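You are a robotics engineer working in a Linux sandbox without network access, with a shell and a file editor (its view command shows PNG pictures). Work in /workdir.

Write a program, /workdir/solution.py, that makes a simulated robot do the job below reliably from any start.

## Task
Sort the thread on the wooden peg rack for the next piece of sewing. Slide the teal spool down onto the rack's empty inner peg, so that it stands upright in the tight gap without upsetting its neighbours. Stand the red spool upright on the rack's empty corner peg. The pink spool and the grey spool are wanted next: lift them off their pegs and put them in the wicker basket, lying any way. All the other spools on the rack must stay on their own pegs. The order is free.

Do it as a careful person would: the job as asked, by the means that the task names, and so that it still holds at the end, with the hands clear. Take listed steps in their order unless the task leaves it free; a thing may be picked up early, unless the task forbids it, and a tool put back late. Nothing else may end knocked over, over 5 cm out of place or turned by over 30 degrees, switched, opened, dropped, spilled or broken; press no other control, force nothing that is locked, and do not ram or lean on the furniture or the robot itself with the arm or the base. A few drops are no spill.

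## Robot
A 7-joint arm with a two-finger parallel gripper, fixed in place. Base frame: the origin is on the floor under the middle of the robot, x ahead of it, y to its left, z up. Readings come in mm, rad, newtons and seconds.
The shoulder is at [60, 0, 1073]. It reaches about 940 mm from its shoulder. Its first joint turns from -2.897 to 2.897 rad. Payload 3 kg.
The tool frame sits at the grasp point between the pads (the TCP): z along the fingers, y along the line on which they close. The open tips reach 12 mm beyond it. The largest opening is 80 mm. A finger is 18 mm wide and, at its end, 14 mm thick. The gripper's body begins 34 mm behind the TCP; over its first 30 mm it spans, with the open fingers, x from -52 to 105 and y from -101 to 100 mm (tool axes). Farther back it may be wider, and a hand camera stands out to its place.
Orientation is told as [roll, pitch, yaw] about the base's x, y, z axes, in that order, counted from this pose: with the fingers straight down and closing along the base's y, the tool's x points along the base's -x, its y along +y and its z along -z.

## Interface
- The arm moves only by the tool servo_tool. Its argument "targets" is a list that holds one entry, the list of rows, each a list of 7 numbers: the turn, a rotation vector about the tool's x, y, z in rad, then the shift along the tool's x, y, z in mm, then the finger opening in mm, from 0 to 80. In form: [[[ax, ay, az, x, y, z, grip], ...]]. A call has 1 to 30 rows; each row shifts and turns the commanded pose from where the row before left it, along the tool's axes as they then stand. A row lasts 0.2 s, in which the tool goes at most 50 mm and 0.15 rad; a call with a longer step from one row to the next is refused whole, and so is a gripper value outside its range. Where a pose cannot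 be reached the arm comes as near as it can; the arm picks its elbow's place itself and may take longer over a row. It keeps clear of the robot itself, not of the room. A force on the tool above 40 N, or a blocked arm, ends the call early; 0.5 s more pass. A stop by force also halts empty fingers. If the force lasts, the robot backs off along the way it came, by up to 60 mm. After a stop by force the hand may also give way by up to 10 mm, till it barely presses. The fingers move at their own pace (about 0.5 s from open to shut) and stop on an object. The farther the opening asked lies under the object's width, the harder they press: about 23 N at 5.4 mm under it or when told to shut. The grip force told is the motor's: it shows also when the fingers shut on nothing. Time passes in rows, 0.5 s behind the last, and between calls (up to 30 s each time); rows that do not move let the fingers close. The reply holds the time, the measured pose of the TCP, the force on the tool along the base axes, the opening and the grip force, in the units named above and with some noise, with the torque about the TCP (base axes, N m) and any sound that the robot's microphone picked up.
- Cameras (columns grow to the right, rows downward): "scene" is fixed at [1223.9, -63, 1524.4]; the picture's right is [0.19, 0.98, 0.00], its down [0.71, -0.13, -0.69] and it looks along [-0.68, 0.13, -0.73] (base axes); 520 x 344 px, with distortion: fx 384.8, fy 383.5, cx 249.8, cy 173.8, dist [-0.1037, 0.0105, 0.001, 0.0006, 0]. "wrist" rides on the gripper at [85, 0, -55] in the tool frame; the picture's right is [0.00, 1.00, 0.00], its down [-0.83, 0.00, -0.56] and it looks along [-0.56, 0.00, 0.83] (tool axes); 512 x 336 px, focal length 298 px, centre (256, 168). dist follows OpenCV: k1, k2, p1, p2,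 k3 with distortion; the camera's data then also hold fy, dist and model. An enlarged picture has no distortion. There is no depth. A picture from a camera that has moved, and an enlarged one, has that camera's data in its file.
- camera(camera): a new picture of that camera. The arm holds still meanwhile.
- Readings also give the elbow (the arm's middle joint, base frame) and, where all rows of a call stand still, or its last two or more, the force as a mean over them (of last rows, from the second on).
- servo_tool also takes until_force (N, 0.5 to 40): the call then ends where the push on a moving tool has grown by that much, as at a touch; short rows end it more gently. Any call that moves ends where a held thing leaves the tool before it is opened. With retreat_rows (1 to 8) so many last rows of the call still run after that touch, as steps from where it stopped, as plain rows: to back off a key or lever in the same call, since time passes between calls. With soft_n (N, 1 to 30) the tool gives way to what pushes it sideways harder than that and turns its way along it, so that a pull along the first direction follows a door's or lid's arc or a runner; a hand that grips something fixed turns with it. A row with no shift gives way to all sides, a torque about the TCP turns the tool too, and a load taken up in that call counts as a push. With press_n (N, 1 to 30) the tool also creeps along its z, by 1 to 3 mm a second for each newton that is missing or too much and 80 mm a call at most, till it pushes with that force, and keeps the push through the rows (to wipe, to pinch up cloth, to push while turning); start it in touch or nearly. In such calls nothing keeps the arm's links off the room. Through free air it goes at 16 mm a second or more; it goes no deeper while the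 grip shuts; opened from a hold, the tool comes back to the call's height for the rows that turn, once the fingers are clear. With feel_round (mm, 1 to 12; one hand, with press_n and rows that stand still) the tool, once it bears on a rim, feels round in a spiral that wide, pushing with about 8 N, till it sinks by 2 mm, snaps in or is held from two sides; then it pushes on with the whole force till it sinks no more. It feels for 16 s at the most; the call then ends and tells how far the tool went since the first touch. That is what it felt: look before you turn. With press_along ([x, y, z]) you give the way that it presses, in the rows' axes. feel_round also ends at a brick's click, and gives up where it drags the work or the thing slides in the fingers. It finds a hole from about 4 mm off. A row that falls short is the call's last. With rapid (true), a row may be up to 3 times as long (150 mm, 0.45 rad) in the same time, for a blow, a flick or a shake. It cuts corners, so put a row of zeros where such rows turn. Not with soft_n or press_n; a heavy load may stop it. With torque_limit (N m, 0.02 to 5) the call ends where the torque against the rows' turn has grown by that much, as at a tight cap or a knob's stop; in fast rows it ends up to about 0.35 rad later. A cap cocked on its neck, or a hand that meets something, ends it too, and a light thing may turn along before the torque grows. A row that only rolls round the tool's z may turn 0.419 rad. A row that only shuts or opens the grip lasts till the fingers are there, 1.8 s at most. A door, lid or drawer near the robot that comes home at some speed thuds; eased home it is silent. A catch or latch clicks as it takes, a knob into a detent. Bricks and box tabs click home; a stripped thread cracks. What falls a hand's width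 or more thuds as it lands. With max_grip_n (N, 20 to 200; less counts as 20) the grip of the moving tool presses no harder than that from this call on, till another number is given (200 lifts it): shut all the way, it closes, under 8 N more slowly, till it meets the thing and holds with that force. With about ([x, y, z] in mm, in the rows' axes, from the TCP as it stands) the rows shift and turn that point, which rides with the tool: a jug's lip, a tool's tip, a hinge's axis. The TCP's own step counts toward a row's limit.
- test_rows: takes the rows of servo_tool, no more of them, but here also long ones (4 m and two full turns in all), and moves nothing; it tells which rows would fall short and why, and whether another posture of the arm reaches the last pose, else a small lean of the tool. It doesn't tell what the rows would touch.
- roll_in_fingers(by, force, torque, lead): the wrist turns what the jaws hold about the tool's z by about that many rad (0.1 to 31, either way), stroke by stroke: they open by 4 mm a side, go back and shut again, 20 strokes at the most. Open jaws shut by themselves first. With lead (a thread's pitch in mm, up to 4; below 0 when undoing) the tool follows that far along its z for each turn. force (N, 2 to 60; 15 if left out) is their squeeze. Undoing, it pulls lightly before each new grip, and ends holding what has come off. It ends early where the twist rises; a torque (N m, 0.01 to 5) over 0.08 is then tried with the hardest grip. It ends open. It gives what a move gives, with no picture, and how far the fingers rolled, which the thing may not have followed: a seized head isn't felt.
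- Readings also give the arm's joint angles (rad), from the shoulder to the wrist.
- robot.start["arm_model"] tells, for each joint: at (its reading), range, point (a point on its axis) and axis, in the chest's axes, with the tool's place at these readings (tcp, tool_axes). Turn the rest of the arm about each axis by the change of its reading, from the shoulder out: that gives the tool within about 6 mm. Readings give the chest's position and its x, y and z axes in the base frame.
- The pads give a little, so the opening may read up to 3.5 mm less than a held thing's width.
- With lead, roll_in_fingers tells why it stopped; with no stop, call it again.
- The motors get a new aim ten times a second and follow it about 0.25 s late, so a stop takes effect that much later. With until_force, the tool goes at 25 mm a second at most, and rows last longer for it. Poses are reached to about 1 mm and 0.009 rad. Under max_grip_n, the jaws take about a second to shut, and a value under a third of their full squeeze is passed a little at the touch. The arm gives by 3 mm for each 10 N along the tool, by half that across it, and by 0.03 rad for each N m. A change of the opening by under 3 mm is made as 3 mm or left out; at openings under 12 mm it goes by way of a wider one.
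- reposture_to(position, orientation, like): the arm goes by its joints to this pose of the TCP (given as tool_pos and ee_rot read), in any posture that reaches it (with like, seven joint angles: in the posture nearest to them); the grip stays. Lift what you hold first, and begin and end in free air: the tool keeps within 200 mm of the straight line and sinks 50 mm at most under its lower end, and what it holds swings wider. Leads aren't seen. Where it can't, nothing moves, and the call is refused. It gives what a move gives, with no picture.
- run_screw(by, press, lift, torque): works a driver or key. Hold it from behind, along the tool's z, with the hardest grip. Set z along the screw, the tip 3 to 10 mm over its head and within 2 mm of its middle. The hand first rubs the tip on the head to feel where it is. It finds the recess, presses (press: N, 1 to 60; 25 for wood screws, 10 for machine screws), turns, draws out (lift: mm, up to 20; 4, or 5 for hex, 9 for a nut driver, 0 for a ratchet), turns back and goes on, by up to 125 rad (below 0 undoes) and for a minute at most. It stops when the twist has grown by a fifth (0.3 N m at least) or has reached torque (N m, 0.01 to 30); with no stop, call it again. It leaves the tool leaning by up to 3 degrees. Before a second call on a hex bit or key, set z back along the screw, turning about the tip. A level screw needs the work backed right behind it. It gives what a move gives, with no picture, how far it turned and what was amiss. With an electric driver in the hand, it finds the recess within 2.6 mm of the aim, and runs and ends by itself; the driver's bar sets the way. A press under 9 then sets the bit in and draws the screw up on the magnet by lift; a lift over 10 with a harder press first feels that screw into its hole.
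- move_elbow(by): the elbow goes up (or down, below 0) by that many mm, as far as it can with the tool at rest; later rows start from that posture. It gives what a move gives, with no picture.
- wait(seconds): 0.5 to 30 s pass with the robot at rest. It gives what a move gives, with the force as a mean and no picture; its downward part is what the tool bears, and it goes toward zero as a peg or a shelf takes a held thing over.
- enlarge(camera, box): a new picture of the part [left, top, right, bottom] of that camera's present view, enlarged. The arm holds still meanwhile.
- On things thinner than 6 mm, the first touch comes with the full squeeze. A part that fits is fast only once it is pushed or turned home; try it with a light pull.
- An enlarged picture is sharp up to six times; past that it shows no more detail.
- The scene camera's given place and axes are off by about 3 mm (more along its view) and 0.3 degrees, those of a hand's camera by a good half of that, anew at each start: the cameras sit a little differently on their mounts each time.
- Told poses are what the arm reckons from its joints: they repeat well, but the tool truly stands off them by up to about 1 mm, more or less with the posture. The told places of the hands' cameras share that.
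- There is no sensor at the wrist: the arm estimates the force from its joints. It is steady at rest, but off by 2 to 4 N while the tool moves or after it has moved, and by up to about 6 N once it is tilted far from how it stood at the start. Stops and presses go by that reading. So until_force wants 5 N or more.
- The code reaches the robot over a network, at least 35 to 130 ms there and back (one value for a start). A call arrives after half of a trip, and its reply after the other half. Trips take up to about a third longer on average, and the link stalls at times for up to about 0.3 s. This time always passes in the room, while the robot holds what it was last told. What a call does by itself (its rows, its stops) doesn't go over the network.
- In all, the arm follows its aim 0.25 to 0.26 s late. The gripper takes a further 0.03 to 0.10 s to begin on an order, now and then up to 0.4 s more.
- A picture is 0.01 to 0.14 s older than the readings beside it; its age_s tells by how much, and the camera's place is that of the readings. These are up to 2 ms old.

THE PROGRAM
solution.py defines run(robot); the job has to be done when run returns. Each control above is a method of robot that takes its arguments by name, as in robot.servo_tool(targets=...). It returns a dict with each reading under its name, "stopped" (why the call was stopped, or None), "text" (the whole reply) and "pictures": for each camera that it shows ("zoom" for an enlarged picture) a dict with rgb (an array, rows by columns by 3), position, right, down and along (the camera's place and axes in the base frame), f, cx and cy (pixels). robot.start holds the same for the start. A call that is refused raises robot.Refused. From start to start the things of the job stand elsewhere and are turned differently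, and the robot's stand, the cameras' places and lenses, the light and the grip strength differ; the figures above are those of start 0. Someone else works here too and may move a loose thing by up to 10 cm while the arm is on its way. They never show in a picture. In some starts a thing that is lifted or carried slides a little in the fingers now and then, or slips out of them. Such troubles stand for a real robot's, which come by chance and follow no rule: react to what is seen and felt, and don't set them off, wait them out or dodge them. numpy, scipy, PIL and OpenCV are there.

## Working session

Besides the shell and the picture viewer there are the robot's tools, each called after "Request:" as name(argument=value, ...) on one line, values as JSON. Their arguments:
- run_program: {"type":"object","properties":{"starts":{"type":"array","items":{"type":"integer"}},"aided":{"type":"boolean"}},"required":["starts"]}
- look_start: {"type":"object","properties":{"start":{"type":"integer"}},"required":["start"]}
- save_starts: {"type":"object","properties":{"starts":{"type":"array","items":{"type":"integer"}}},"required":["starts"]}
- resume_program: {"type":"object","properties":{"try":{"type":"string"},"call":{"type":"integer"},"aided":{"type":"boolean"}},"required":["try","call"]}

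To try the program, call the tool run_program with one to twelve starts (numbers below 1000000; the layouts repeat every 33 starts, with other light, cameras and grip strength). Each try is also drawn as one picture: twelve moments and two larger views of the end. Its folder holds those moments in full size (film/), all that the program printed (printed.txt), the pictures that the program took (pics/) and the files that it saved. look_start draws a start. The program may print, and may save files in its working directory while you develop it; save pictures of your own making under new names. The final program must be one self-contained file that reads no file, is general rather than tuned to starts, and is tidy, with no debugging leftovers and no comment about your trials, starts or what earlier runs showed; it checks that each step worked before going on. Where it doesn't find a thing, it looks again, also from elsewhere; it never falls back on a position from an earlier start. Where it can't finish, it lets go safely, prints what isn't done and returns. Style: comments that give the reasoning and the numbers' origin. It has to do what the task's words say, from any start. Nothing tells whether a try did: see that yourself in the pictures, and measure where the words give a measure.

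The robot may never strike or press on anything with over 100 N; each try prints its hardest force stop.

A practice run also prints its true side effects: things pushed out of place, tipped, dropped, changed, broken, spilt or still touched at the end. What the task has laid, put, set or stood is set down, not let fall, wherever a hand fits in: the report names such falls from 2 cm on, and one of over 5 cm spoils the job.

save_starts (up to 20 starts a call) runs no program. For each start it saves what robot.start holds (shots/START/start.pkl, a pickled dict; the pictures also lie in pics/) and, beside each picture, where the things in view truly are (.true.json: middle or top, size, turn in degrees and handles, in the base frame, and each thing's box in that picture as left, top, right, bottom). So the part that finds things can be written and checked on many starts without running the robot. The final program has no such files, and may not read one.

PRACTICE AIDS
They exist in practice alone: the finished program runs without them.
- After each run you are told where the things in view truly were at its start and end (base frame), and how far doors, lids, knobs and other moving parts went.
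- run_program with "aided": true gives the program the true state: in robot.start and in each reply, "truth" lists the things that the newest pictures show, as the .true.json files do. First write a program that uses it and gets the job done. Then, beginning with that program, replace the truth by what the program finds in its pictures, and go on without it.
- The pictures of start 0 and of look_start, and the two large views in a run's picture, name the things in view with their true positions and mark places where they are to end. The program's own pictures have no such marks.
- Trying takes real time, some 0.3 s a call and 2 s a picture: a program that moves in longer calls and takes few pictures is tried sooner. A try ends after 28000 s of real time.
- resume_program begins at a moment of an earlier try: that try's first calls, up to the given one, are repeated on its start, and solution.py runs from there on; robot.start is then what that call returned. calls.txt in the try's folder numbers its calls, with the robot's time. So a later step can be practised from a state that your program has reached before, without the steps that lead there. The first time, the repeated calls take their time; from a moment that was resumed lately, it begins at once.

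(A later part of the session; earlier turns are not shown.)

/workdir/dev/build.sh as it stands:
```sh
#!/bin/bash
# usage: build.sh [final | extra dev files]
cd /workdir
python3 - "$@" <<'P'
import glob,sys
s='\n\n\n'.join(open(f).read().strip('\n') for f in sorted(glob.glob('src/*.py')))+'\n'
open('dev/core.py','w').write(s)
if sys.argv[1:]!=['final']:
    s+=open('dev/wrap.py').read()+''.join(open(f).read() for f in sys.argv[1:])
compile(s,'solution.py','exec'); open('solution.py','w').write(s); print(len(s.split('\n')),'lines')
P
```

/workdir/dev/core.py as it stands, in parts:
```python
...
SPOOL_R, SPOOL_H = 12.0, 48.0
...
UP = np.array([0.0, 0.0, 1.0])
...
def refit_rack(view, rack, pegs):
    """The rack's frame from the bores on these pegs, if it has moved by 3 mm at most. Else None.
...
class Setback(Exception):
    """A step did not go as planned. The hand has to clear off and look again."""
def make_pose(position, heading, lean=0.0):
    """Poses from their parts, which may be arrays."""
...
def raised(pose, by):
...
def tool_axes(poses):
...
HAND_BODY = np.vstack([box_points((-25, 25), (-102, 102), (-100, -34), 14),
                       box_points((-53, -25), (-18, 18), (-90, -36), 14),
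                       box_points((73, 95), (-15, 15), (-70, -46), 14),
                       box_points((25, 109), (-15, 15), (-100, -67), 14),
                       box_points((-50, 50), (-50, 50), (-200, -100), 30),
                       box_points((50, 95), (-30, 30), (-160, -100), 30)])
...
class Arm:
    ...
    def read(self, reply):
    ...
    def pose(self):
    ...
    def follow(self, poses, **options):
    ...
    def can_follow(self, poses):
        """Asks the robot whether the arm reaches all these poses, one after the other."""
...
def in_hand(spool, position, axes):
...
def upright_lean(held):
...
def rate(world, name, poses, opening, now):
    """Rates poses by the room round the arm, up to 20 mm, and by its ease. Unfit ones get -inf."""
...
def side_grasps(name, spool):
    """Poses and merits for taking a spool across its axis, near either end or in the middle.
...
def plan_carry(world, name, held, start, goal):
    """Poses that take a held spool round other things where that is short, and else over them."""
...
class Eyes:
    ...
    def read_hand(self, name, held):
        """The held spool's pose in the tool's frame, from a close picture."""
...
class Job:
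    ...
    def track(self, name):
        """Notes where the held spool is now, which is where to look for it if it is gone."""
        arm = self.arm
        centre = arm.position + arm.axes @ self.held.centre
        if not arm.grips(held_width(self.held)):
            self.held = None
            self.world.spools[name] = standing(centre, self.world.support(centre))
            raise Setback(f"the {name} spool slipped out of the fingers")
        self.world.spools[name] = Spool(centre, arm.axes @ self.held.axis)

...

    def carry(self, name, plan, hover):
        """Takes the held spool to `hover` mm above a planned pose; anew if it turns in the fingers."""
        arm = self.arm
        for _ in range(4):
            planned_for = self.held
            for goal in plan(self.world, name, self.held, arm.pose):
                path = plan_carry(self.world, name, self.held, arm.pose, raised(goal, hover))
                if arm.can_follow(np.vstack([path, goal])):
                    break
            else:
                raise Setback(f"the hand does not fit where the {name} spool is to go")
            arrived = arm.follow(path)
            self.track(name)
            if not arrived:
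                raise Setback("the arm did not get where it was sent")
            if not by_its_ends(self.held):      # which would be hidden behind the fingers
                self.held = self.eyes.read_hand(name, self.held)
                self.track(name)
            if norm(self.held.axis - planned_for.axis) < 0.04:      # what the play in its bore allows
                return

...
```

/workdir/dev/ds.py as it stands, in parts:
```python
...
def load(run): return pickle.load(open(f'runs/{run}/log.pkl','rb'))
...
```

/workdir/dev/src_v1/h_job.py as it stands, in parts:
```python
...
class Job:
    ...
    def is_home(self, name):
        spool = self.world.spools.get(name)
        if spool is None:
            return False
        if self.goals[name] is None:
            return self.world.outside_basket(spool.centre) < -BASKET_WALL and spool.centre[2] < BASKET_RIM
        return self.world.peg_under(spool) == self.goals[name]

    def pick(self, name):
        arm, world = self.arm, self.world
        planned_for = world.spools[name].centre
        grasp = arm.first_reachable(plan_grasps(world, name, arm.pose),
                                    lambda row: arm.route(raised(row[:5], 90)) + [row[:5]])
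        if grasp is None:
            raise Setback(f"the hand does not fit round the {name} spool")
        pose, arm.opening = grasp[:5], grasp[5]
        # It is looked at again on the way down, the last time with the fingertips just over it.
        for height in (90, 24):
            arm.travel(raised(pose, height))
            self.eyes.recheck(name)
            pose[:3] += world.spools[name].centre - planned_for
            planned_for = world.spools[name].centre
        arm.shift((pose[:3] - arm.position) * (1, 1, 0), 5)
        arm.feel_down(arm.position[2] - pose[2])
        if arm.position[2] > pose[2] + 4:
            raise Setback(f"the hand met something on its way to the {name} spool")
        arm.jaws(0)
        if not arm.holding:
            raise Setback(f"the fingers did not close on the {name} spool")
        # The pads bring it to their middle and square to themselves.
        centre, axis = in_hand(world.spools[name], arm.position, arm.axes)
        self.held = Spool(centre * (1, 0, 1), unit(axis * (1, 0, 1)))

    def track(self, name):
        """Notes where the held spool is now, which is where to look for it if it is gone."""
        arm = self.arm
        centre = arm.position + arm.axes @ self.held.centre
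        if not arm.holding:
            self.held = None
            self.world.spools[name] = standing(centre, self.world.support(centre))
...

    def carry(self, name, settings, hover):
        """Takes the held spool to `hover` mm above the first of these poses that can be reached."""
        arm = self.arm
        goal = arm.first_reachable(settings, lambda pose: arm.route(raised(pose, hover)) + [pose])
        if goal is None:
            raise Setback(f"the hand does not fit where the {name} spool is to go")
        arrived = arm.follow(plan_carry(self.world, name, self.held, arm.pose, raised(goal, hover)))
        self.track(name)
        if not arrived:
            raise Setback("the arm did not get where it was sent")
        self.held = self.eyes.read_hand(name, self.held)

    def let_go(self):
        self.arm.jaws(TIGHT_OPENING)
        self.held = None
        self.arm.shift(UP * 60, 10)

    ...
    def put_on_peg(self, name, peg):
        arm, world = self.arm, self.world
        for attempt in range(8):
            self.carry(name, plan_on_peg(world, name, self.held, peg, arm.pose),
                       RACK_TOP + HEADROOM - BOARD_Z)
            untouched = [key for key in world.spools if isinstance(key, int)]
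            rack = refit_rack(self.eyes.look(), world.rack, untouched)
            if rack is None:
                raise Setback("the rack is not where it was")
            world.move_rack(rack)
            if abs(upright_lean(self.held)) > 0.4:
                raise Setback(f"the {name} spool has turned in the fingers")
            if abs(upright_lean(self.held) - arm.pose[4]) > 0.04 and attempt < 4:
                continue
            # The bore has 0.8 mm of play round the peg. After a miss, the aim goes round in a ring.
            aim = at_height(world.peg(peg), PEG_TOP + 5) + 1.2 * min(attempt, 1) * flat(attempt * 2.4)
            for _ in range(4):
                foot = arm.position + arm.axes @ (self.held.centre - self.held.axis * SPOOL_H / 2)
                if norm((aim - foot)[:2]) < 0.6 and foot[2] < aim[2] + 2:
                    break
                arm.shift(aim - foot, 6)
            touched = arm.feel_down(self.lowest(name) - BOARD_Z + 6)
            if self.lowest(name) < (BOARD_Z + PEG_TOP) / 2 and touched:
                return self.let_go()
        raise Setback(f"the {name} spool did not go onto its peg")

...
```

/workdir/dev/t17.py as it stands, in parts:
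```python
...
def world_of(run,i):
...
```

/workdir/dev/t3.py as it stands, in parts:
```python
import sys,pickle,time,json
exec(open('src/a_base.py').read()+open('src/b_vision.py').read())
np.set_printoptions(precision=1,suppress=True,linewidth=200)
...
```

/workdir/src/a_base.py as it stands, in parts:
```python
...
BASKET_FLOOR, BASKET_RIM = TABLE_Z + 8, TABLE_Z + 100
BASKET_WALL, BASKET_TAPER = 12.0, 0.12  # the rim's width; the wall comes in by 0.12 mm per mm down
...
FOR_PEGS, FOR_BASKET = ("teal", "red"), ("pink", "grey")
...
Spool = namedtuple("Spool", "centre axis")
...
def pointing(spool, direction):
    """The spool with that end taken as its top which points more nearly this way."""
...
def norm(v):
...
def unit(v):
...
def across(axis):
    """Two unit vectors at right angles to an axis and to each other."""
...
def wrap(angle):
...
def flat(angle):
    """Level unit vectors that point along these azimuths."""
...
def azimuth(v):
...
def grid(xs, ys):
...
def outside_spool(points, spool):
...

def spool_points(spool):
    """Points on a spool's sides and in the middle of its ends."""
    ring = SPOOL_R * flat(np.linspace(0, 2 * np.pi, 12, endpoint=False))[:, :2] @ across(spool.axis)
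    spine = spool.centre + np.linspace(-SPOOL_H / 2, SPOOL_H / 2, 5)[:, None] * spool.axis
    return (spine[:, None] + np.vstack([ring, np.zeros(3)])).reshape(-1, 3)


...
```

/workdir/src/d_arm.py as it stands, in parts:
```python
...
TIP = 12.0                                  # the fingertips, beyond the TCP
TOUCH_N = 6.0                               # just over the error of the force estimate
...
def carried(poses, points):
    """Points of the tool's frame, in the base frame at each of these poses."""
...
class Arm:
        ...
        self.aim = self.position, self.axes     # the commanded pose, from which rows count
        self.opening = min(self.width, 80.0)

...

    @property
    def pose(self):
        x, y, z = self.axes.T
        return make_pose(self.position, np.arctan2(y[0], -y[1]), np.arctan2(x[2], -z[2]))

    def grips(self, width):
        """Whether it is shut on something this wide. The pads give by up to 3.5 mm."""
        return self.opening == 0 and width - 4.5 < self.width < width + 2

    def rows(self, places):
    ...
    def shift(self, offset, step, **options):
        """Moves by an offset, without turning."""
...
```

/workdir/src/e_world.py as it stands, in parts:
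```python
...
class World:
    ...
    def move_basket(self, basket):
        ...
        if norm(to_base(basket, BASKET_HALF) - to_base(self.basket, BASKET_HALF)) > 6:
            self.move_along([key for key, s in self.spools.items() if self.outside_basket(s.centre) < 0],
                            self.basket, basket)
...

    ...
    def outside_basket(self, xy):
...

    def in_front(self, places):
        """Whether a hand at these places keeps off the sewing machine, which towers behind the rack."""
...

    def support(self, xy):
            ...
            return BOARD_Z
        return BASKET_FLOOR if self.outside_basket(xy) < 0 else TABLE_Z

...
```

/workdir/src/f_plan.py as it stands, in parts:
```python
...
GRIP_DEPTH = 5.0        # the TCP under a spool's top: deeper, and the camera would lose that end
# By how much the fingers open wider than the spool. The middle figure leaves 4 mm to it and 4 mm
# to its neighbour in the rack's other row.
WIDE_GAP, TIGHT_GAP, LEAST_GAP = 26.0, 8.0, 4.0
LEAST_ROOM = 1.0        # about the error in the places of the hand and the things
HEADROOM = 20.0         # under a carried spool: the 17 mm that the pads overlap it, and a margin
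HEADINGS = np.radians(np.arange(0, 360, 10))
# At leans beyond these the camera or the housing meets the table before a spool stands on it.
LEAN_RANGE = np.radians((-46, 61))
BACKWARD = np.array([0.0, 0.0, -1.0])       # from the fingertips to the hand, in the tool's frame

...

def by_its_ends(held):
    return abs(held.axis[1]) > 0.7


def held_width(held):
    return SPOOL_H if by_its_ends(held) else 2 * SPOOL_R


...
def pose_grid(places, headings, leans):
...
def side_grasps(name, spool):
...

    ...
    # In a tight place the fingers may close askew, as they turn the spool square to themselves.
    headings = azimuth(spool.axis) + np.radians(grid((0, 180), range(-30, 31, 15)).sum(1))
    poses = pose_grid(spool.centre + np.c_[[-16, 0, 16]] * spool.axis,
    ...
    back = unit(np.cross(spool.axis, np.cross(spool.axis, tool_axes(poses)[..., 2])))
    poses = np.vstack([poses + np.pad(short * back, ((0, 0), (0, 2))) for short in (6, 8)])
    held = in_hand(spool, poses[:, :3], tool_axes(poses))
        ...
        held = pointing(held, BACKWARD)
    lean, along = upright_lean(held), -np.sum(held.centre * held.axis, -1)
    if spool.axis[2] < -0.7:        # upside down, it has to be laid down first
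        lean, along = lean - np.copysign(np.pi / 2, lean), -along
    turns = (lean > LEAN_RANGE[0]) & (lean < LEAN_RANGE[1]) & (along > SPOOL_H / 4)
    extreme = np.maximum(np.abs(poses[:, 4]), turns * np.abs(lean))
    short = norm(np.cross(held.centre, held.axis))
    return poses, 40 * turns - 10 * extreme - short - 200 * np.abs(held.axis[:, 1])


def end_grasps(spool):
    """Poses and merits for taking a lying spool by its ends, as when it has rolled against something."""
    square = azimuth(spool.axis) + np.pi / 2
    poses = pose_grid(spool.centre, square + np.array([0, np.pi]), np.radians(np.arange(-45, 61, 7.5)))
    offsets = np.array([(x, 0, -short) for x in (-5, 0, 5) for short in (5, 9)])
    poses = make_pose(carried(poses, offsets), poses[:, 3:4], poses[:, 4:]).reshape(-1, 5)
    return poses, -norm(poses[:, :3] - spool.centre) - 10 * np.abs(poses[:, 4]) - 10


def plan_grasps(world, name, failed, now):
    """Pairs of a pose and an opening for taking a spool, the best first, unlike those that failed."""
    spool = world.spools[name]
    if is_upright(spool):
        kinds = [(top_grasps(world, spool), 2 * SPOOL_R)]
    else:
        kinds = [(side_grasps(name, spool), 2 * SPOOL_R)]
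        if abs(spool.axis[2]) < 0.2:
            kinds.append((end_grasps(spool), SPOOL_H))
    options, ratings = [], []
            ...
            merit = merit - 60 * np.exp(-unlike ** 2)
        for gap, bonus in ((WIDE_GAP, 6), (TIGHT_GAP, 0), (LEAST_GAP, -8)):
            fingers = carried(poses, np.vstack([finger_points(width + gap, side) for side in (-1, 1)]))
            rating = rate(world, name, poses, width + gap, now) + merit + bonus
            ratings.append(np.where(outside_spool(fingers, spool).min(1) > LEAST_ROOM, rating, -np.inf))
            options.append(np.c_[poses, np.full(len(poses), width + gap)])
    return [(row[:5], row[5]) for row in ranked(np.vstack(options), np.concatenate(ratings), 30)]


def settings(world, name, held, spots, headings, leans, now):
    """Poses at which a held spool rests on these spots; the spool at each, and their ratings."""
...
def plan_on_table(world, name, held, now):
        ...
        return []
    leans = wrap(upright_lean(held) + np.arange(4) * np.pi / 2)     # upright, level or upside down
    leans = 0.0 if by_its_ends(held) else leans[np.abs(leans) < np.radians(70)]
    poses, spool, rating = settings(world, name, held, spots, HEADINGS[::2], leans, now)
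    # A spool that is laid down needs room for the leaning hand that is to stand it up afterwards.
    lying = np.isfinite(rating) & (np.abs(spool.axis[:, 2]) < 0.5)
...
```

```bash
cd /workdir && tail -28 runs/018_start7/notes.txt | cut -c1-200; cat > dev/t22.py <<'EOF'
exec(open('dev/t17.py').read().split("if __name__")[0])
run='018_start7'; L=load(run); i=[k for k,e in enumerate(L) if 'recheck' in e['tag']][0]
w=world_of(run,i); name='teal'; now=make_pose([300,450,900],3.0); sp=w.spools[name]; print(sp)
poses,merit=side_grasps(name,sp); r=rate(w,name,poses,32,now); held=in_hand(sp,poses[:,:3],tool_axes(poses))
for k in np.argsort(-(r+merit))[:5]: print(poses[k,:3],np.degrees(poses[k,3:]),merit[k],r[k],held.centre[k],held.axis[k],np.degrees(upright_lean(held)[k]))
for l in np.unique(poses[:,4]):
    k=(poses[:,4]==l); print(np.degrees(l).round(),merit[k].max().round(),r[k].max().round(),(r+merit)[k].max().round())
EOF
python3 dev/t22.py
```

```text
  #39 mv move_spool/pick/shift/send 57.7 [455.0, 433.0, 813.8] F [-1.1, -0.7, 1.2] g 50.2 0.0 
  #40 mv move_spool/pick/feel_down/shift/send 59.5 [454.3, 433.0, 790.5] F [0.9, 0.1, 3.0] g 50.2 0.1 
  #41 mv move_spool/pick/jaws/send 60.7 [454.3, 432.9, 790.5] F [1.0, 0.1, 3.0] g 22.8 41.2 
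pick teal -> None 2.9s
  #43 mv ove_spool/put_on_table/carry/follow/send 66.3 [568.4, 449.9, 810.5] F [-0.1, 0.2, 1.8] g 22.8 41.0 
  #44 PIC 18 move_spool/put_on_table/carry/read_hand/look
    fit (S([571.8 451.1 795. ] [0.088, -0.003, -0.996]), 0.49)
read_hand teal S([ 2.3  0.  17.7] [0.499, 0.0, 0.867]) -> S([ 4.8  1.2 15.1] [0.42, 0.001, 0.907]) 
  #46 mv ove_spool/put_on_table/carry/follow/send 73.0 [552.3, 474.3, 810.5] F [-1.3, 2.7, -1.4] g 22.8 41.1 
  #47 PIC 19 move_spool/put_on_table/carry/read_hand/look
    fit (S([553.4 473.5 795.7] [-0.043, 0.02, -0.999]), 0.56)
read_hand teal S([ 4.8  1.2 15.1] [0.42, 0.001, 0.907]) -> S([ 7.5 -0.2 12.9] [0.381, 0.01, 0.924]) 
  #49 mv ove_spool/put_on_table/carry/follow/send 76.0 [548.2, 475.9, 808.8] F [-1.3, 2.6, -1.4] g 22.8 41.3 
  #50 PIC 20 move_spool/put_on_table/carry/read_hand/look
    fit (S([550.2 474.3 794.3] [-0.023, 0.018, -1.0]), 0.50)
read_hand teal S([ 7.5 -0.2 12.9] [0.381, 0.01, 0.924]) -> S([ 7.9 -0.1 12.5] [0.354, -0.001, 0.935]) 
carry teal 20.00 -> None 4.5s
  #51 mv /put_on_table/lower/feel_down/shift/send 78.0 [548.4, 475.8, 792.2] F [-1.9, 3.6, 1.1] g 22.8 41.2 stopped in row 6: the force on the tool changed by as much as was aske
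  #52 mv pool/put_on_table/lower/let_go/jaws/send 79.0 [548.4, 475.8, 792.2] F [-1.8, 4.1, 0.2] g 31.0 0.1 
  #53 mv ool/put_on_table/lower/let_go/shift/send 81.0 [547.9, 476.4, 851.9] F [-1.2, 3.3, -2.2] g 31.0 0.0 
lower teal -> None 
  #55 mv ocate/inspect/look_at/travel/follow/send 83.9 [562.7, 464.2, 869.9] F [-1.5, 1.1, -0.2] g 31.0 0.1 
  #56 PIC 21 locate/inspect/look_at/look
  #57 PIC 22 locate/inspect/zoom/look
    fit (S([549.5 474.6 772.1] [-0.002, 0.0, -1.0]), 0.78)
print_on_end S([549.5 474.6 772.1] [-0.002, 0.0, -1.0]) -1 -> 0.29 
inspect teal S([550.4 474.2 774.3] [-0.023, 0.018, -1.0]) -> S([549.5 475.1 774. ] [0.0, 0.0, 1.0]) 
locate teal -> True 
Spool(centre=array([459.8, 432.2, 774. ]), axis=array([-0., -0., -1.]))
[453.8 432.2 790. ] [180. -30.] 23.52802448803402 30.582672109783985 [ 2.8  0.  16.9] [0.5 0.  0.9] 150.0
[451.8 432.2 790. ] [180. -30.] 21.52802448803402 30.583939313192126 [ 1.1  0.  17.9] [0.5 0.  0.9] 150.0
[453.8 432.2 790. ] [180.  -37.5] 24.83702142702977 27.03237109751249 [ 5.   0.  16.3] [0.6 0.  0.8] 142.5
[465.  429.2 790. ] [150.  45.] 26.146018366025515 24.4682456934928 [-7.1  0.  15.6] [-0.7  0.   0.7] -135.0
[451.8 432.2 790. ] [180.  -37.5] 22.83702142702977 27.03190235608289 [ 3.4  0.  17.6] [0.6 0.  0.8] 142.5
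-45.0 26.0 11.0 38.0
-38.0 25.0 27.0 52.0
-30.0 24.0 31.0 54.0
-22.0 -10.0 32.0 22.0
-15.0 -9.0 32.0 23.0
-7.0 -7.0 32.0 25.0
0.0 0.0 32.0 32.0
7.0 -7.0 32.0 24.0
15.0 -9.0 32.0 23.0
22.0 -10.0 31.0 21.0
30.0 -11.0 29.0 18.0
38.0 -13.0 27.0 14.0
45.0 26.0 24.0 51.0
53.0 25.0 22.0 47.0
60.0 24.0 13.0 37.0
```

```bash
cd /workdir && python3 - <<'EOF'
def sub(f,a,b):
    s=open(f).read(); assert s.count(a)==1,(f,a,s.count(a)); open(f,'w').write(s.replace(a,b))
sub('src/f_plan.py','''# At leans beyond these the camera or the housing meets the table before a spool stands on it.
LEAN_RANGE = np.radians((-46, 61))
''','')
sub('src/f_plan.py','''    lean, along = upright_lean(held), -np.sum(held.centre * held.axis, -1)
    if spool.axis[2] < -0.7:        # upside down, it has to be laid down first
        lean, along = lean - np.copysign(np.pi / 2, lean), -along
    turns = (lean > LEAN_RANGE[0]) & (lean < LEAN_RANGE[1]) & (along > SPOOL_H / 4)
''','''    lean, height = upright_lean(held), SPOOL_H / 2
    if spool.axis[2] < -0.7:        # upside down, it has to be laid down first
        lean, height = lean - np.copysign(np.pi / 2, lean), SPOOL_R
    # At that lean the spool has to reach the table before the camera or the housing does.
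    heights = (HAND_BODY - held.centre[:, None]) @ tool_axes(make_pose(UP, 0, lean))[:, 2, :, None]
    turns = heights.min((1, 2)) + height > 4
''')
EOF
dev/build.sh dev/exp_grasp.py; python3 dev/t22.py | tail -15; python3 dev/t20.py
```

```text
1783 lines
-45.0 26.0 11.0 38.0
-38.0 -13.0 27.0 14.0
-30.0 -11.0 31.0 19.0
-22.0 -10.0 32.0 22.0
-15.0 -9.0 32.0 23.0
-7.0 -7.0 32.0 25.0
0.0 0.0 32.0 32.0
7.0 -7.0 32.0 24.0
15.0 -9.0 32.0 23.0
22.0 -10.0 31.0 21.0
30.0 -11.0 29.0 18.0
38.0 -13.0 27.0 14.0
45.0 -14.0 24.0 11.0
53.0 -15.0 22.0 7.0
60.0 24.0 13.0 37.0
1.0s
[562.2 460.7 767.2   5.6   0. ] Spool(centre=array([575., 450., 762.]), axis=array([ 0.8, -0.6,  0. ]))
2.9s [(array([587.3, 439.7, 770. ]), array([140.,  45.]), np.float64(50.0), np.float64(20.17296393406795)), (array([587.3, 439.7, 768. ]), array([140.,  45.]), np.float64(50.0), np.float64(20.17296393406795))]
[592. 450. 790.] [180. -45.] [ 0. -0.  1.] 16.9212737014344
18 [20. 20. 20. 23. 25. 28. 31. 33. 36. 39. 41. 44. 47. 49. 44. 36. 28. 18.] 0.2s
1.0s
[375.  400.  771.    4.9   0. ] Spool(centre=array([375., 400., 762.]), axis=array([-1. , -0.2,  0. ]))
2.8s [(array([359.2, 397.2, 770. ]), array([-170. ,  -22.5]), np.float64(50.0), np.float64(20.533474994744807)), (array([359.2, 397.2, 768. ]), array([-170. ,  -22.5]), np.float64(50.0), np.float64(20.296469069189612))]
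[382.5 422.3 790. ] [160.   67.5] [-0.  0.  1.] 27.371941650551022
17 [22. 24. 32. 39. 46. 49. 47. 45. 43. 41. 39. 37. 35. 33. 31. 29. 27.] 0.2s
-4.549039501796081
```

Request:
run_program(starts=[7], aided=true)

```text
start 7: the program ran to its end; ended at 87 s after 57 calls; force stops 0; side effects: none; picture: runs/019_start7/film.png
truly, at the start (base frame, mm): thread spool middle [459.0, 432.0, 774.0], turned 126.0 degrees; thread spool middle [495.0, 506.0, 774.0], turned -70.0 degrees; back free rack peg top [260.0, 613.0, 764.0], turned 0.0 degrees; thread spool middle [260.0, 567.0, 788.0], turned -120.0 degrees; sewing basket middle [11.0, 515.0, 800.0], turned 3.0 degrees; thread spool middle [460.0, 567.0, 788.0], turned 80.0 degrees; thread spool middle [340.0, 567.0, 788.0], turned -40.0 degrees; thread spool middle [420.0, 567.0, 788.0], turned 40.0 degrees; thread spool middle [-39.0, 525.0, 782.0], turned -87.0 degrees; thread spool middle [32.0, 501.0, 782.0], turned -40.0 degrees
truly, at the end (base frame, mm): thread spool middle [544.0, 451.0, 774.0], turned 136.0 degrees; thread spool middle [495.0, 506.0, 774.0], turned -70.0 degrees; thread spool middle [260.0, 567.0, 788.0], turned -120.0 degrees; sewing basket middle [11.0, 515.0, 800.0], turned 3.0 degrees; thread spool middle [460.0, 567.0, 788.0], turned 80.0 degrees; thread spool middle [340.0, 567.0, 788.0], turned -40.0 degrees; thread spool middle [420.0, 567.0, 788.0], turned 40.0 degrees; thread spool middle [460.0, 613.0, 788.0], turned -160.0 degrees; thread spool middle [420.0, 613.0, 788.0], turned 160.0 degrees; thread spool middle [380.0, 613.0, 788.0], turned 120.0 degrees; thread rack middle [360.0, 590.0, 776.0], turned 0.0 degrees; thread spool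 middle [340.0, 613.0, 788.0], turned 80.0 degrees; thread spool middle [300.0, 567.0, 788.0], turned -80.0 degrees; thread spool middle [300.0, 613.0, 788.0], turned 40.0 degrees; button middle [415.0, 715.0, 752.0], turned 30.0 degrees; button middle [355.0, 690.0, 752.0], turned 60.0 degrees
not lying Spool(centre=array([544.9, 451.4, 774. ]), axis=array([0., 0., 1.]))
```

```bash
cd /workdir && tail -32 runs/019_start7/notes.txt | grep -v PIC | cut -c1-170; python3 dev/show.py 3 0.8 'read_hand|recheck' 019_start7
```

```text
    fit (S([461.7 432.2 773.9] [0.03, -0.018, -0.999]), 0.67)
recheck teal -> None 
  #39 mv move_spool/pick/shift/send 57.9 [455.9, 435.3, 814.4] F [0.8, -1.9, 4.2] g 50.2 0.1 
  #40 mv move_spool/pick/feel_down/shift/send 59.9 [456.2, 435.4, 789.8] F [-0.7, -2.0, 3.4] g 50.2 0.1 
  #41 mv move_spool/pick/jaws/send 60.9 [456.2, 435.3, 789.8] F [-0.7, -2.0, 3.4] g 21.8 41.2 
pick teal -> None 2.9s
  #43 mv ove_spool/put_on_table/carry/follow/send 66.8 [416.2, 450.3, 826.0] F [-3.2, 3.9, -0.9] g 21.8 40.7 
    fit (S([400.6 451.2 821.3] [-0.998, 0.006, -0.068]), 0.52)
read_hand teal S([ 6.7  0.  15.6] [0.708, 0.0, 0.707]) -> S([ 7.7  0.9 14.3] [0.656, 0.005, 0.755]) 
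  #46 mv ove_spool/put_on_table/carry/follow/send 73.7 [546.2, 475.1, 833.0] F [1.1, -1.7, 3.5] g 21.8 41.1 
    fit (S([549.9 474.8 817. ] [0.054, -0.025, -0.998]), 0.54)
read_hand teal S([ 7.7  0.9 14.3] [0.656, 0.005, 0.755]) -> S([ 7.8  0.9 14.4] [0.61, -0.008, 0.792]) 
  #49 mv ove_spool/put_on_table/carry/follow/send 77.5 [546.7, 449.7, 819.0] F [0.0, 0.0, 2.7] g 21.8 41.6 
    fit (S([549.7 449.6 803.2] [0.006, -0.009, -1.0]), 0.55)
read_hand teal S([ 7.8  0.9 14.4] [0.61, -0.008, 0.792]) -> S([ 7.4  1.  14.2] [0.606, -0.001, 0.795]) 
carry teal 20.00 -> None 4.8s
  #51 mv /put_on_table/lower/feel_down/shift/send 80.3 [545.7, 450.0, 791.3] F [-0.7, -0.9, 3.7] g 21.8 41.2 stopped in row 10: the force on the tool changed by as much a
  #52 mv pool/put_on_table/lower/let_go/jaws/send 81.3 [545.7, 449.9, 791.3] F [-0.2, -0.5, 3.0] g 29.7 0.0 
  #53 mv ool/put_on_table/lower/let_go/shift/send 83.3 [545.6, 450.2, 850.5] F [-0.5, -0.8, 3.0] g 29.7 0.2 
lower teal -> None 
  #55 mv ocate/inspect/look_at/travel/follow/send 86.6 [533.7, 455.0, 868.8] F [-1.7, 2.4, -0.5] g 29.7 0.1 
spot_spools teal [166.8800048828125, 158.49000549316406, 153.17999267578125] -> ((0.67, S([546.2 450.7 772.3] [-0.04, 0.003, 0.999]))) 
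    fit (S([545.2 451.6 773.9] [-0.01, 0.001, 1.0]), 0.75)
print_on_end S([545.2 451.6 773.9] [-0.01, 0.001, 1.0]) 1 -> 0.29 
inspect teal S([548.7 449.9 774.1] [0.004, -0.009, -1.0]) -> S([544.9 451.4 774. ] [0.0, 0.0, 1.0]) 
locate teal -> True 
5
```

View /workdir/dev/t.png

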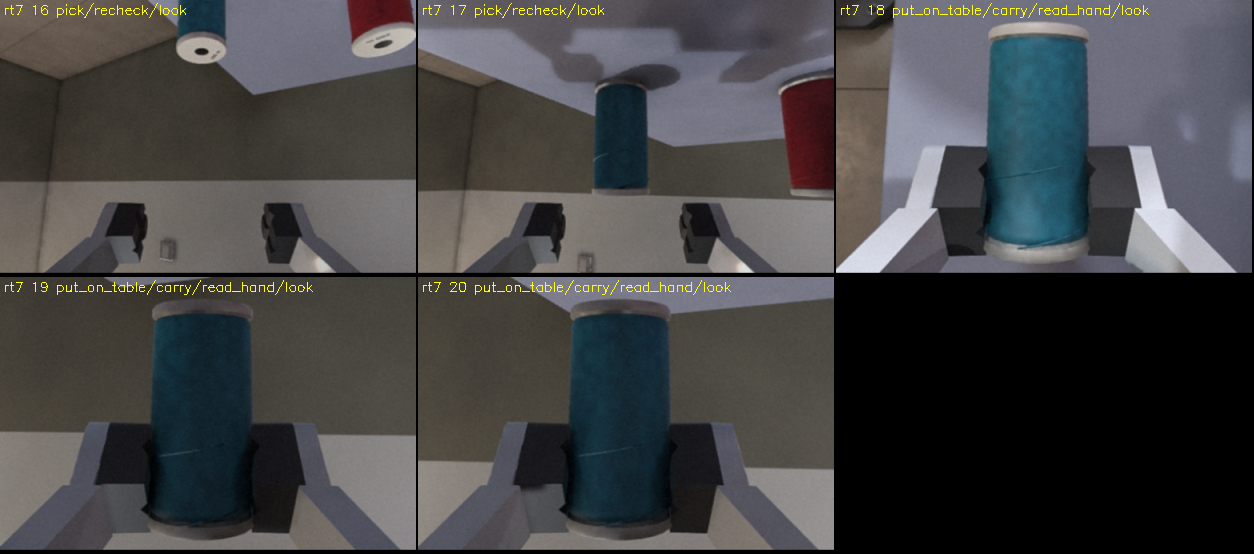

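```bash
cd /workdir && python3 - <<'EOF'
def sub(f,a,b):
    s=open(f).read(); assert s.count(a)==1,(f,a,s.count(a)); open(f,'w').write(s.replace(a,b))
s=open('src/h_job.py').read()
i=s.index('    def carry('); j=s.index('    def let_go(')
s=s[:i]+'''    def carry(self, name, plan, hover):
        """Takes the held spool to `hover` mm above the best planned pose that the arm reaches."""
        arm = self.arm
        for goal in plan(self.world, name, self.held, arm.pose):
            path = plan_carry(self.world, name, self.held, arm.pose, raised(goal, hover))
            if arm.can_follow(np.vstack([path, goal])):
                break
        else:
            raise Setback(f"the hand does not fit where the {name} spool is to go")
        arrived = arm.follow(path)
        self.track(name)
        if not arrived:
            raise Setback("the arm did not get where it was sent")

'''+s[j:]
open('src/h_job.py','w').write(s)
sub('src/h_job.py','''            rack = refit_rack(self.eyes''','''            self.held = self.eyes.read_hand(name, self.held)
            # The bore's play allows for a tilt of 0.04; at more, the hand leans to make up for it.
            if abs(upright_lean(self.held) - arm.pose[4]) > 0.04 and attempt < 4:
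                continue
            rack = refit_rack(self.eyes''')
EOF
dev/build.sh dev/exp_grasp.py
```

```text
1780 lines
```

Request:
run_program(starts=[7], aided=true)

```text
start 7: the program ran to its end; ended at 648 s after 435 calls; force stops 0; side effects: thread teal tipped; picture: runs/020_start7/film.png
truly, at the start (base frame, mm): thread spool middle [459.0, 432.0, 774.0], turned 126.0 degrees; thread spool middle [495.0, 506.0, 774.0], turned -70.0 degrees; back free rack peg top [260.0, 613.0, 764.0], turned 0.0 degrees; thread spool middle [260.0, 567.0, 788.0], turned -120.0 degrees; sewing basket middle [11.0, 515.0, 800.0], turned 3.0 degrees; thread spool middle [460.0, 567.0, 788.0], turned 80.0 degrees; thread spool middle [340.0, 567.0, 788.0], turned -40.0 degrees; thread spool middle [420.0, 567.0, 788.0], turned 40.0 degrees; thread spool middle [-39.0, 525.0, 782.0], turned -87.0 degrees; thread spool middle [32.0, 501.0, 782.0], turned -40.0 degrees
truly, at the end (base frame, mm): thread spool middle [404.0, 455.0, 761.0], turned 178.0 degrees; front free rack peg top [382.0, 568.0, 764.0], turned 0.0 degrees; thread spool middle [495.0, 506.0, 774.0], turned -70.0 degrees; thread spool middle [262.0, 567.0, 788.0], turned -120.0 degrees; sewing basket middle [11.0, 515.0, 800.0], turned 3.0 degrees; thread spool middle [462.0, 568.0, 788.0], turned 80.0 degrees; thread spool middle [342.0, 567.0, 788.0], turned -40.0 degrees; thread spool middle [422.0, 569.0, 788.0], turned 43.0 degrees; thread spool middle [302.0, 567.0, 788.0], turned -80.0 degrees; thread rack middle [362.0, 591.0, 776.0], turned 0.0 degrees; thread spool middle [422.0, 614.0, 788.0], turned 160.0 degrees; thread spool middle [382.0, 614.0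, 788.0], turned 120.0 degrees; thread spool middle [462.0, 614.0, 788.0], turned -160.0 degrees; thread spool middle [342.0, 613.0, 788.0], turned 80.0 degrees; thread spool middle [301.0, 613.0, 788.0], turned 40.0 degrees; button middle [355.0, 690.0, 752.0], turned 60.0 degrees
(0, 0, 12, 0) err [ 0.1 -0.4 -0.3] widths 21.1 21.1 21.1
(0, 0, 15, 0) err [-0.3 -0.2 -1.5] widths 21.1 21.1 21.1
(0, 0, 17, 0) err [-0.2  0.1  0.6] widths 0.0 0.0 0.0
(0, 0, 18.5, 0) err [0.3 0.6 0.5] widths 0.0 0.0 0.0
(90, 0, 18, 0) err [ 0.1  1.  -0.5] widths 47.2 47.2 47.2
(90, 0, 20, 0) err [-0.  -0.6 -0.3] widths 47.2 47.2 47.2
(90, 12, 12, 30) err [-0.1 -0.3  0.3] widths 47.2 47.2 47.2
(90, -14, 6, 30) err [-0.1  0.4  4.8] widths 47.5 47.5 47.5
(30, 0, 7, 0) err [ 0.3  0.2 -0.2] widths 21.4 21.4 21.4
(40, 0, 7, 0) err [-0.4  0.1 -0.6] widths 21.4 21.4 21.4
(50, 0, 7, 0) err [-0.6  0.5  0.2] widths 49.5 49.5 49.5
(60, 0, 7, 0) err [-0.4  0.6  0. ] widths 51.5 51.5 51.5
(75, 0, 7, 0) err [ 0.7 -0.3 -0.4] widths 50.8 50.8 50.8
(60, 0, 11, 0) err [ 0.4 -0.   0.2] widths 51.2 51.2 51.2
(75, 0, 15, 0) err [ 0.1  0.  -0.5] widths 50.5 50.5 50.5
(20, 0, 17, 0) err [ 0.5  0.  -0.1] widths 0.0 0.0 0.0
```

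```bash
cd /workdir && python3 - <<'EOF'
def sub(f,a,b):
    s=open(f).read(); assert s.count(a)==1,(f,a,s.count(a)); open(f,'w').write(s.replace(a,b))
sub('src/d_arm.py','''    def grips(self, width):
        """Whether it is shut on something this wide. The pads give by up to 3.5 mm."""
        return self.opening == 0 and width - 4.5 < self.width < width + 2
''','''    @property
    def holding(self):
        """Whether it is shut on a spool, taken any way. The pads give by up to 3.5 mm."""
        return self.opening == 0 and 2 * SPOOL_R - 5 < self.width < np.hypot(2 * SPOOL_R, SPOOL_H) + 1
''')
sub('src/f_plan.py','''def by_its_ends(held):
    return abs(held.axis[1]) > 0.7


def held_width(held):
    return SPOOL_H if by_its_ends(held) else 2 * SPOOL_R
''','''def held_width(held):
    return np.ptp(spool_points(held)[:, 1])
''')
s=open('src/f_plan.py').read()
i=s.index('def end_grasps('); j=s.index('def plan_grasps(')
s=s[:i]+'''def end_grasps(spool):
    """Poses and merits for taking a lying spool by its ends or, askew, by their rims.

    These hold with the mere fingertips, so they reach a spool that has rolled against something.
    """
    skews = np.radians(grid((90, 270), range(-40, 41, 10)).sum(1))
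    poses = pose_grid(spool.centre, azimuth(spool.axis) + skews, np.radians(np.arange(-45, 61, 15)))
    offsets = np.array([(x, 0, -short) for x in range(-12, 13, 6) for short in (7, 13, 19)])
    poses = make_pose(carried(poses, offsets), poses[:, 3:4], poses[:, 4:]).reshape(-1, 5)
    # The pads, less 3 mm at their edges, have to cover the places where it is widest between them.
    x, y, z = np.moveaxis((spool_points(spool, 36) - poses[:, None, :3]) @ tool_axes(poses), -1, 0)
    covered = (np.abs(x) < 6) & (z < TIP - 3)
    widest = np.all([np.where(covered, side * y, 0).max(1) > (side * y).max(1) - 1 for side in (-1, 1)], 0)
    poses, askew = poses[widest], np.ptp(y[widest], axis=1) - SPOOL_H
    return poses, -0.7 * norm(poses[:, :3] - spool.centre) - 10 * np.abs(poses[:, 4]) - askew - 10


'''+s[j:]
open('src/f_plan.py','w').write(s)
sub('src/f_plan.py','range(-30, 31, 15)).sum(1))','range(-40, 41, 20)).sum(1))')
sub('src/f_plan.py','for short in (6, 8)])','for short in (6, 8, 11)])')
sub('src/f_plan.py','- short - 200 * np.abs(held.axis[:, 1])','- short - 60 * np.abs(held.axis[:, 1])')
sub('src/f_plan.py','((WIDE_GAP, 6), (TIGHT_GAP, 0), (LEAST_GAP, -8))','((26, 6), (14, 3), (TIGHT_GAP, 0), (4, -8))')
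sub('src/f_plan.py','''# By how much the fingers open wider than the spool. The middle figure leaves 4 mm to it and 4 mm
# to its neighbour in the rack's other row.
WIDE_GAP, TIGHT_GAP, LEAST_GAP = 26.0, 8.0, 4.0
''','''TIGHT_GAP = 8.0         # opened by so much, a finger is 4 mm from the spool and from the rack's other row
''')
sub('src/f_plan.py','''            rating = rate(world, name, poses, width + gap, now) + merit + bonus
            ratings.append(np.where(outside_spool(fingers, spool).min(1) > LEAST_ROOM, rating, -np.inf))
            options.append(np.c_[poses, np.full(len(poses), width + gap)])
''','''            fits = outside_spool(fingers, spool).min(1) > LEAST_ROOM
            ratings.append(rate(world, name, poses[fits], width + gap, now) + merit[fits] + bonus)
            options.append(np.c_[poses[fits], np.full(fits.sum(), width + gap)])
''')
sub('src/f_plan.py','''    leans = wrap(upright_lean(held) + np.arange(4) * np.pi / 2)     # upright, level or upside down
    leans = 0.0 if by_its_ends(held) else leans[np.abs(leans) < np.radians(70)]
    poses, spool, rating = settings(world, name, held, spots, HEADINGS[::2], leans, now)
''','''    leans = np.r_[wrap(upright_lean(held) + np.arange(4) * np.pi / 2), 0]
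    rise = np.abs(tool_axes(make_pose(UP, 0, leans)) @ held.axis)[:, 2]
    leans = leans[((rise < 0.1) | (rise > 0.99)) & (np.abs(leans) < np.radians(70))]    # level or on end
    poses, spool, rating = settings(world, name, held, spots, HEADINGS[::2], leans, now)
''')
sub('src/a_base.py','''def spool_points(spool):''','''def spool_points(spool, spokes=12):''')
sub('src/a_base.py','''    ring = SPOOL_R * flat(np.linspace(0, 2 * np.pi, 12, endpoint=False))[:, :2] @ across(spool.axis)''','''    ring = SPOOL_R * flat(np.arange(spokes) * 2 * np.pi / spokes)[:, :2] @ across(spool.axis)''')
sub('src/h_job.py','''        # The pads bring it to their middle and square to themselves.
        spool = in_hand(world.spools[name], arm.position, arm.axes)
        held = Spool(spool.centre * (1, 0, 1),
                     unit(spool.axis * ((0, 1, 0) if by_its_ends(spool) else (1, 0, 1))))
        if not arm.grips(held_width(held)):
            raise Setback(f"the fingers did not close on the {name} spool")
        self.held = pointing(held, BACKWARD) if name in FOR_BASKET else held
        self.failed.pop()
''','''        if not arm.holding:
            raise Setback(f"the fingers did not close on the {name} spool")
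        self.failed.pop()
        # The pads bring it to their middle and, if they have it by its sides, square to themselves.
        centre, axis = in_hand(world.spools[name], arm.position, arm.axes)
        held = Spool(centre * (1, 0, 1), unit(axis * (1, arm.width > SPOOL_H / 2 + 6, 1)))
        self.held = pointing(held, BACKWARD) if name in FOR_BASKET else held
        way_out = world.from_under_rim(world.spools[name])
        if way_out.any():
            arm.shift(way_out + 3 * UP, 5, until_force=TOUCH_N)
            self.track(name)
''')
sub('src/h_job.py','arm.width > SPOOL_H / 2 + 6','arm.width > 2 * SPOOL_R + 6')
sub('src/h_job.py','if not arm.grips(held_width(self.held)):','if not arm.holding:')
sub('src/h_job.py','''            return self.world.outside_basket(spool.centre) < -BASKET_WALL and spool.centre[2] < BASKET_RIM''','''            return self.world.in_basket(spool.centre) and spool.centre[2] < BASKET_RIM''')
sub('src/e_world.py','''    def in_front(''','''    def in_basket(self, xy):
        return self.outside_basket(xy) < -BASKET_WALL

    def from_under_rim(self, spool):
        """The level shift, if any, that brings a spool at the basket's foot out from under its rim."""
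        if self.in_basket(spool.centre):
            return np.zeros(3)
        outward = unit(self.outside_basket(spool.centre + np.eye(3)) - self.outside_basket(spool.centre))
        return outward * max(15 - self.outside_basket(spool_points(spool)).min(), 0)

    def in_front(''')
sub('src/e_world.py','BASKET_FLOOR if self.outside_basket(xy) < 0 else','BASKET_FLOOR if self.in_basket(xy) else')
sub('src/e_world.py','if self.outside_basket(s.centre) < 0],','if self.in_basket(s.centre)],')
EOF
dev/build.sh; cat dev/t18.py
```

```text
1773 lines
exec(open('dev/t17.py').read().split("if __name__")[0])
rng=np.random.default_rng(0)
for run in sys.argv[1:]:
    w=world_of(run,14); now=make_pose([500,300,900],3.0); w.spools.pop('teal',None); w.spools.pop('red',None)
    im=np.full((520,1000,3),255,np.uint8); P=lambda xy:tuple(((to_frame(w.rack,xy)+[640,260])*[1,1]).astype(int).tolist())
    for o in w.spools.values(): cv2.circle(im,P(o.centre),12,(150,150,150),1)
    cv2.polylines(im,[np.array([P(to_base(w.rack,BOARD_HALF*k)) for k in([1,1],[1,-1],[-1,-1],[-1,1])])],True,0)
    cv2.polylines(im,[np.array([P(to_base(w.basket,BASKET_HALF*k)) for k in([1,1],[1,-1],[-1,-1],[-1,1])])],True,0)
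    res=[]
    while len(res)<50:
        xy=to_base(w.rack,[rng.uniform(-600,170),rng.uniform(-190,110)]); a=rng.uniform(0,6.28)
        if rng.random()<0.4: a=(w.rack[2] if to_frame(w.rack,xy)[0]>-170 else w.basket[2])+rng.integers(4)*np.pi/2+rng.normal(0,0.05)
        sp=Spool(at_height(xy,761.5),flat(np.array(a))); pts=spool_points(sp)
        gap=min(outside_box(to_frame(w.rack,pts),BOARD_HALF).min(),w.outside_basket(pts).min()+9)
        if not 0<gap<(6 if rng.random()<0.7 else 30): continue
        w.spools['x']=sp; g=plan_grasps(w,'x',[],now)
        kind='none' if len(g)==0 else 'ends' if g[0,5]>50.5 else 'side'
        if kind!='none':
            cl=w.clearance(arm_points(g[:1,:5],g[0,5]),'x')[0]
        res.append(kind)
        cv2.line(im,P(xy-24*sp.axis[:2]),P(xy+24*sp.axis[:2]),dict(none=(0,0,255),ends=(255,0,0),side=(0,170,0))[kind],2)
        if kind!='none': cv2.putText(im,'%.0f'%cl,P(xy),0,0.35,0)
    print(run,{k:res.count(k) for k in set(res)}); cv2.imwrite(f'dev/cov_{run}.png',im)
cv2.imwrite('dev/t.png',np.vstack([cv2.imread(f'dev/cov_{r}.png')[40:420] for r in sys.argv[1:]]))
```

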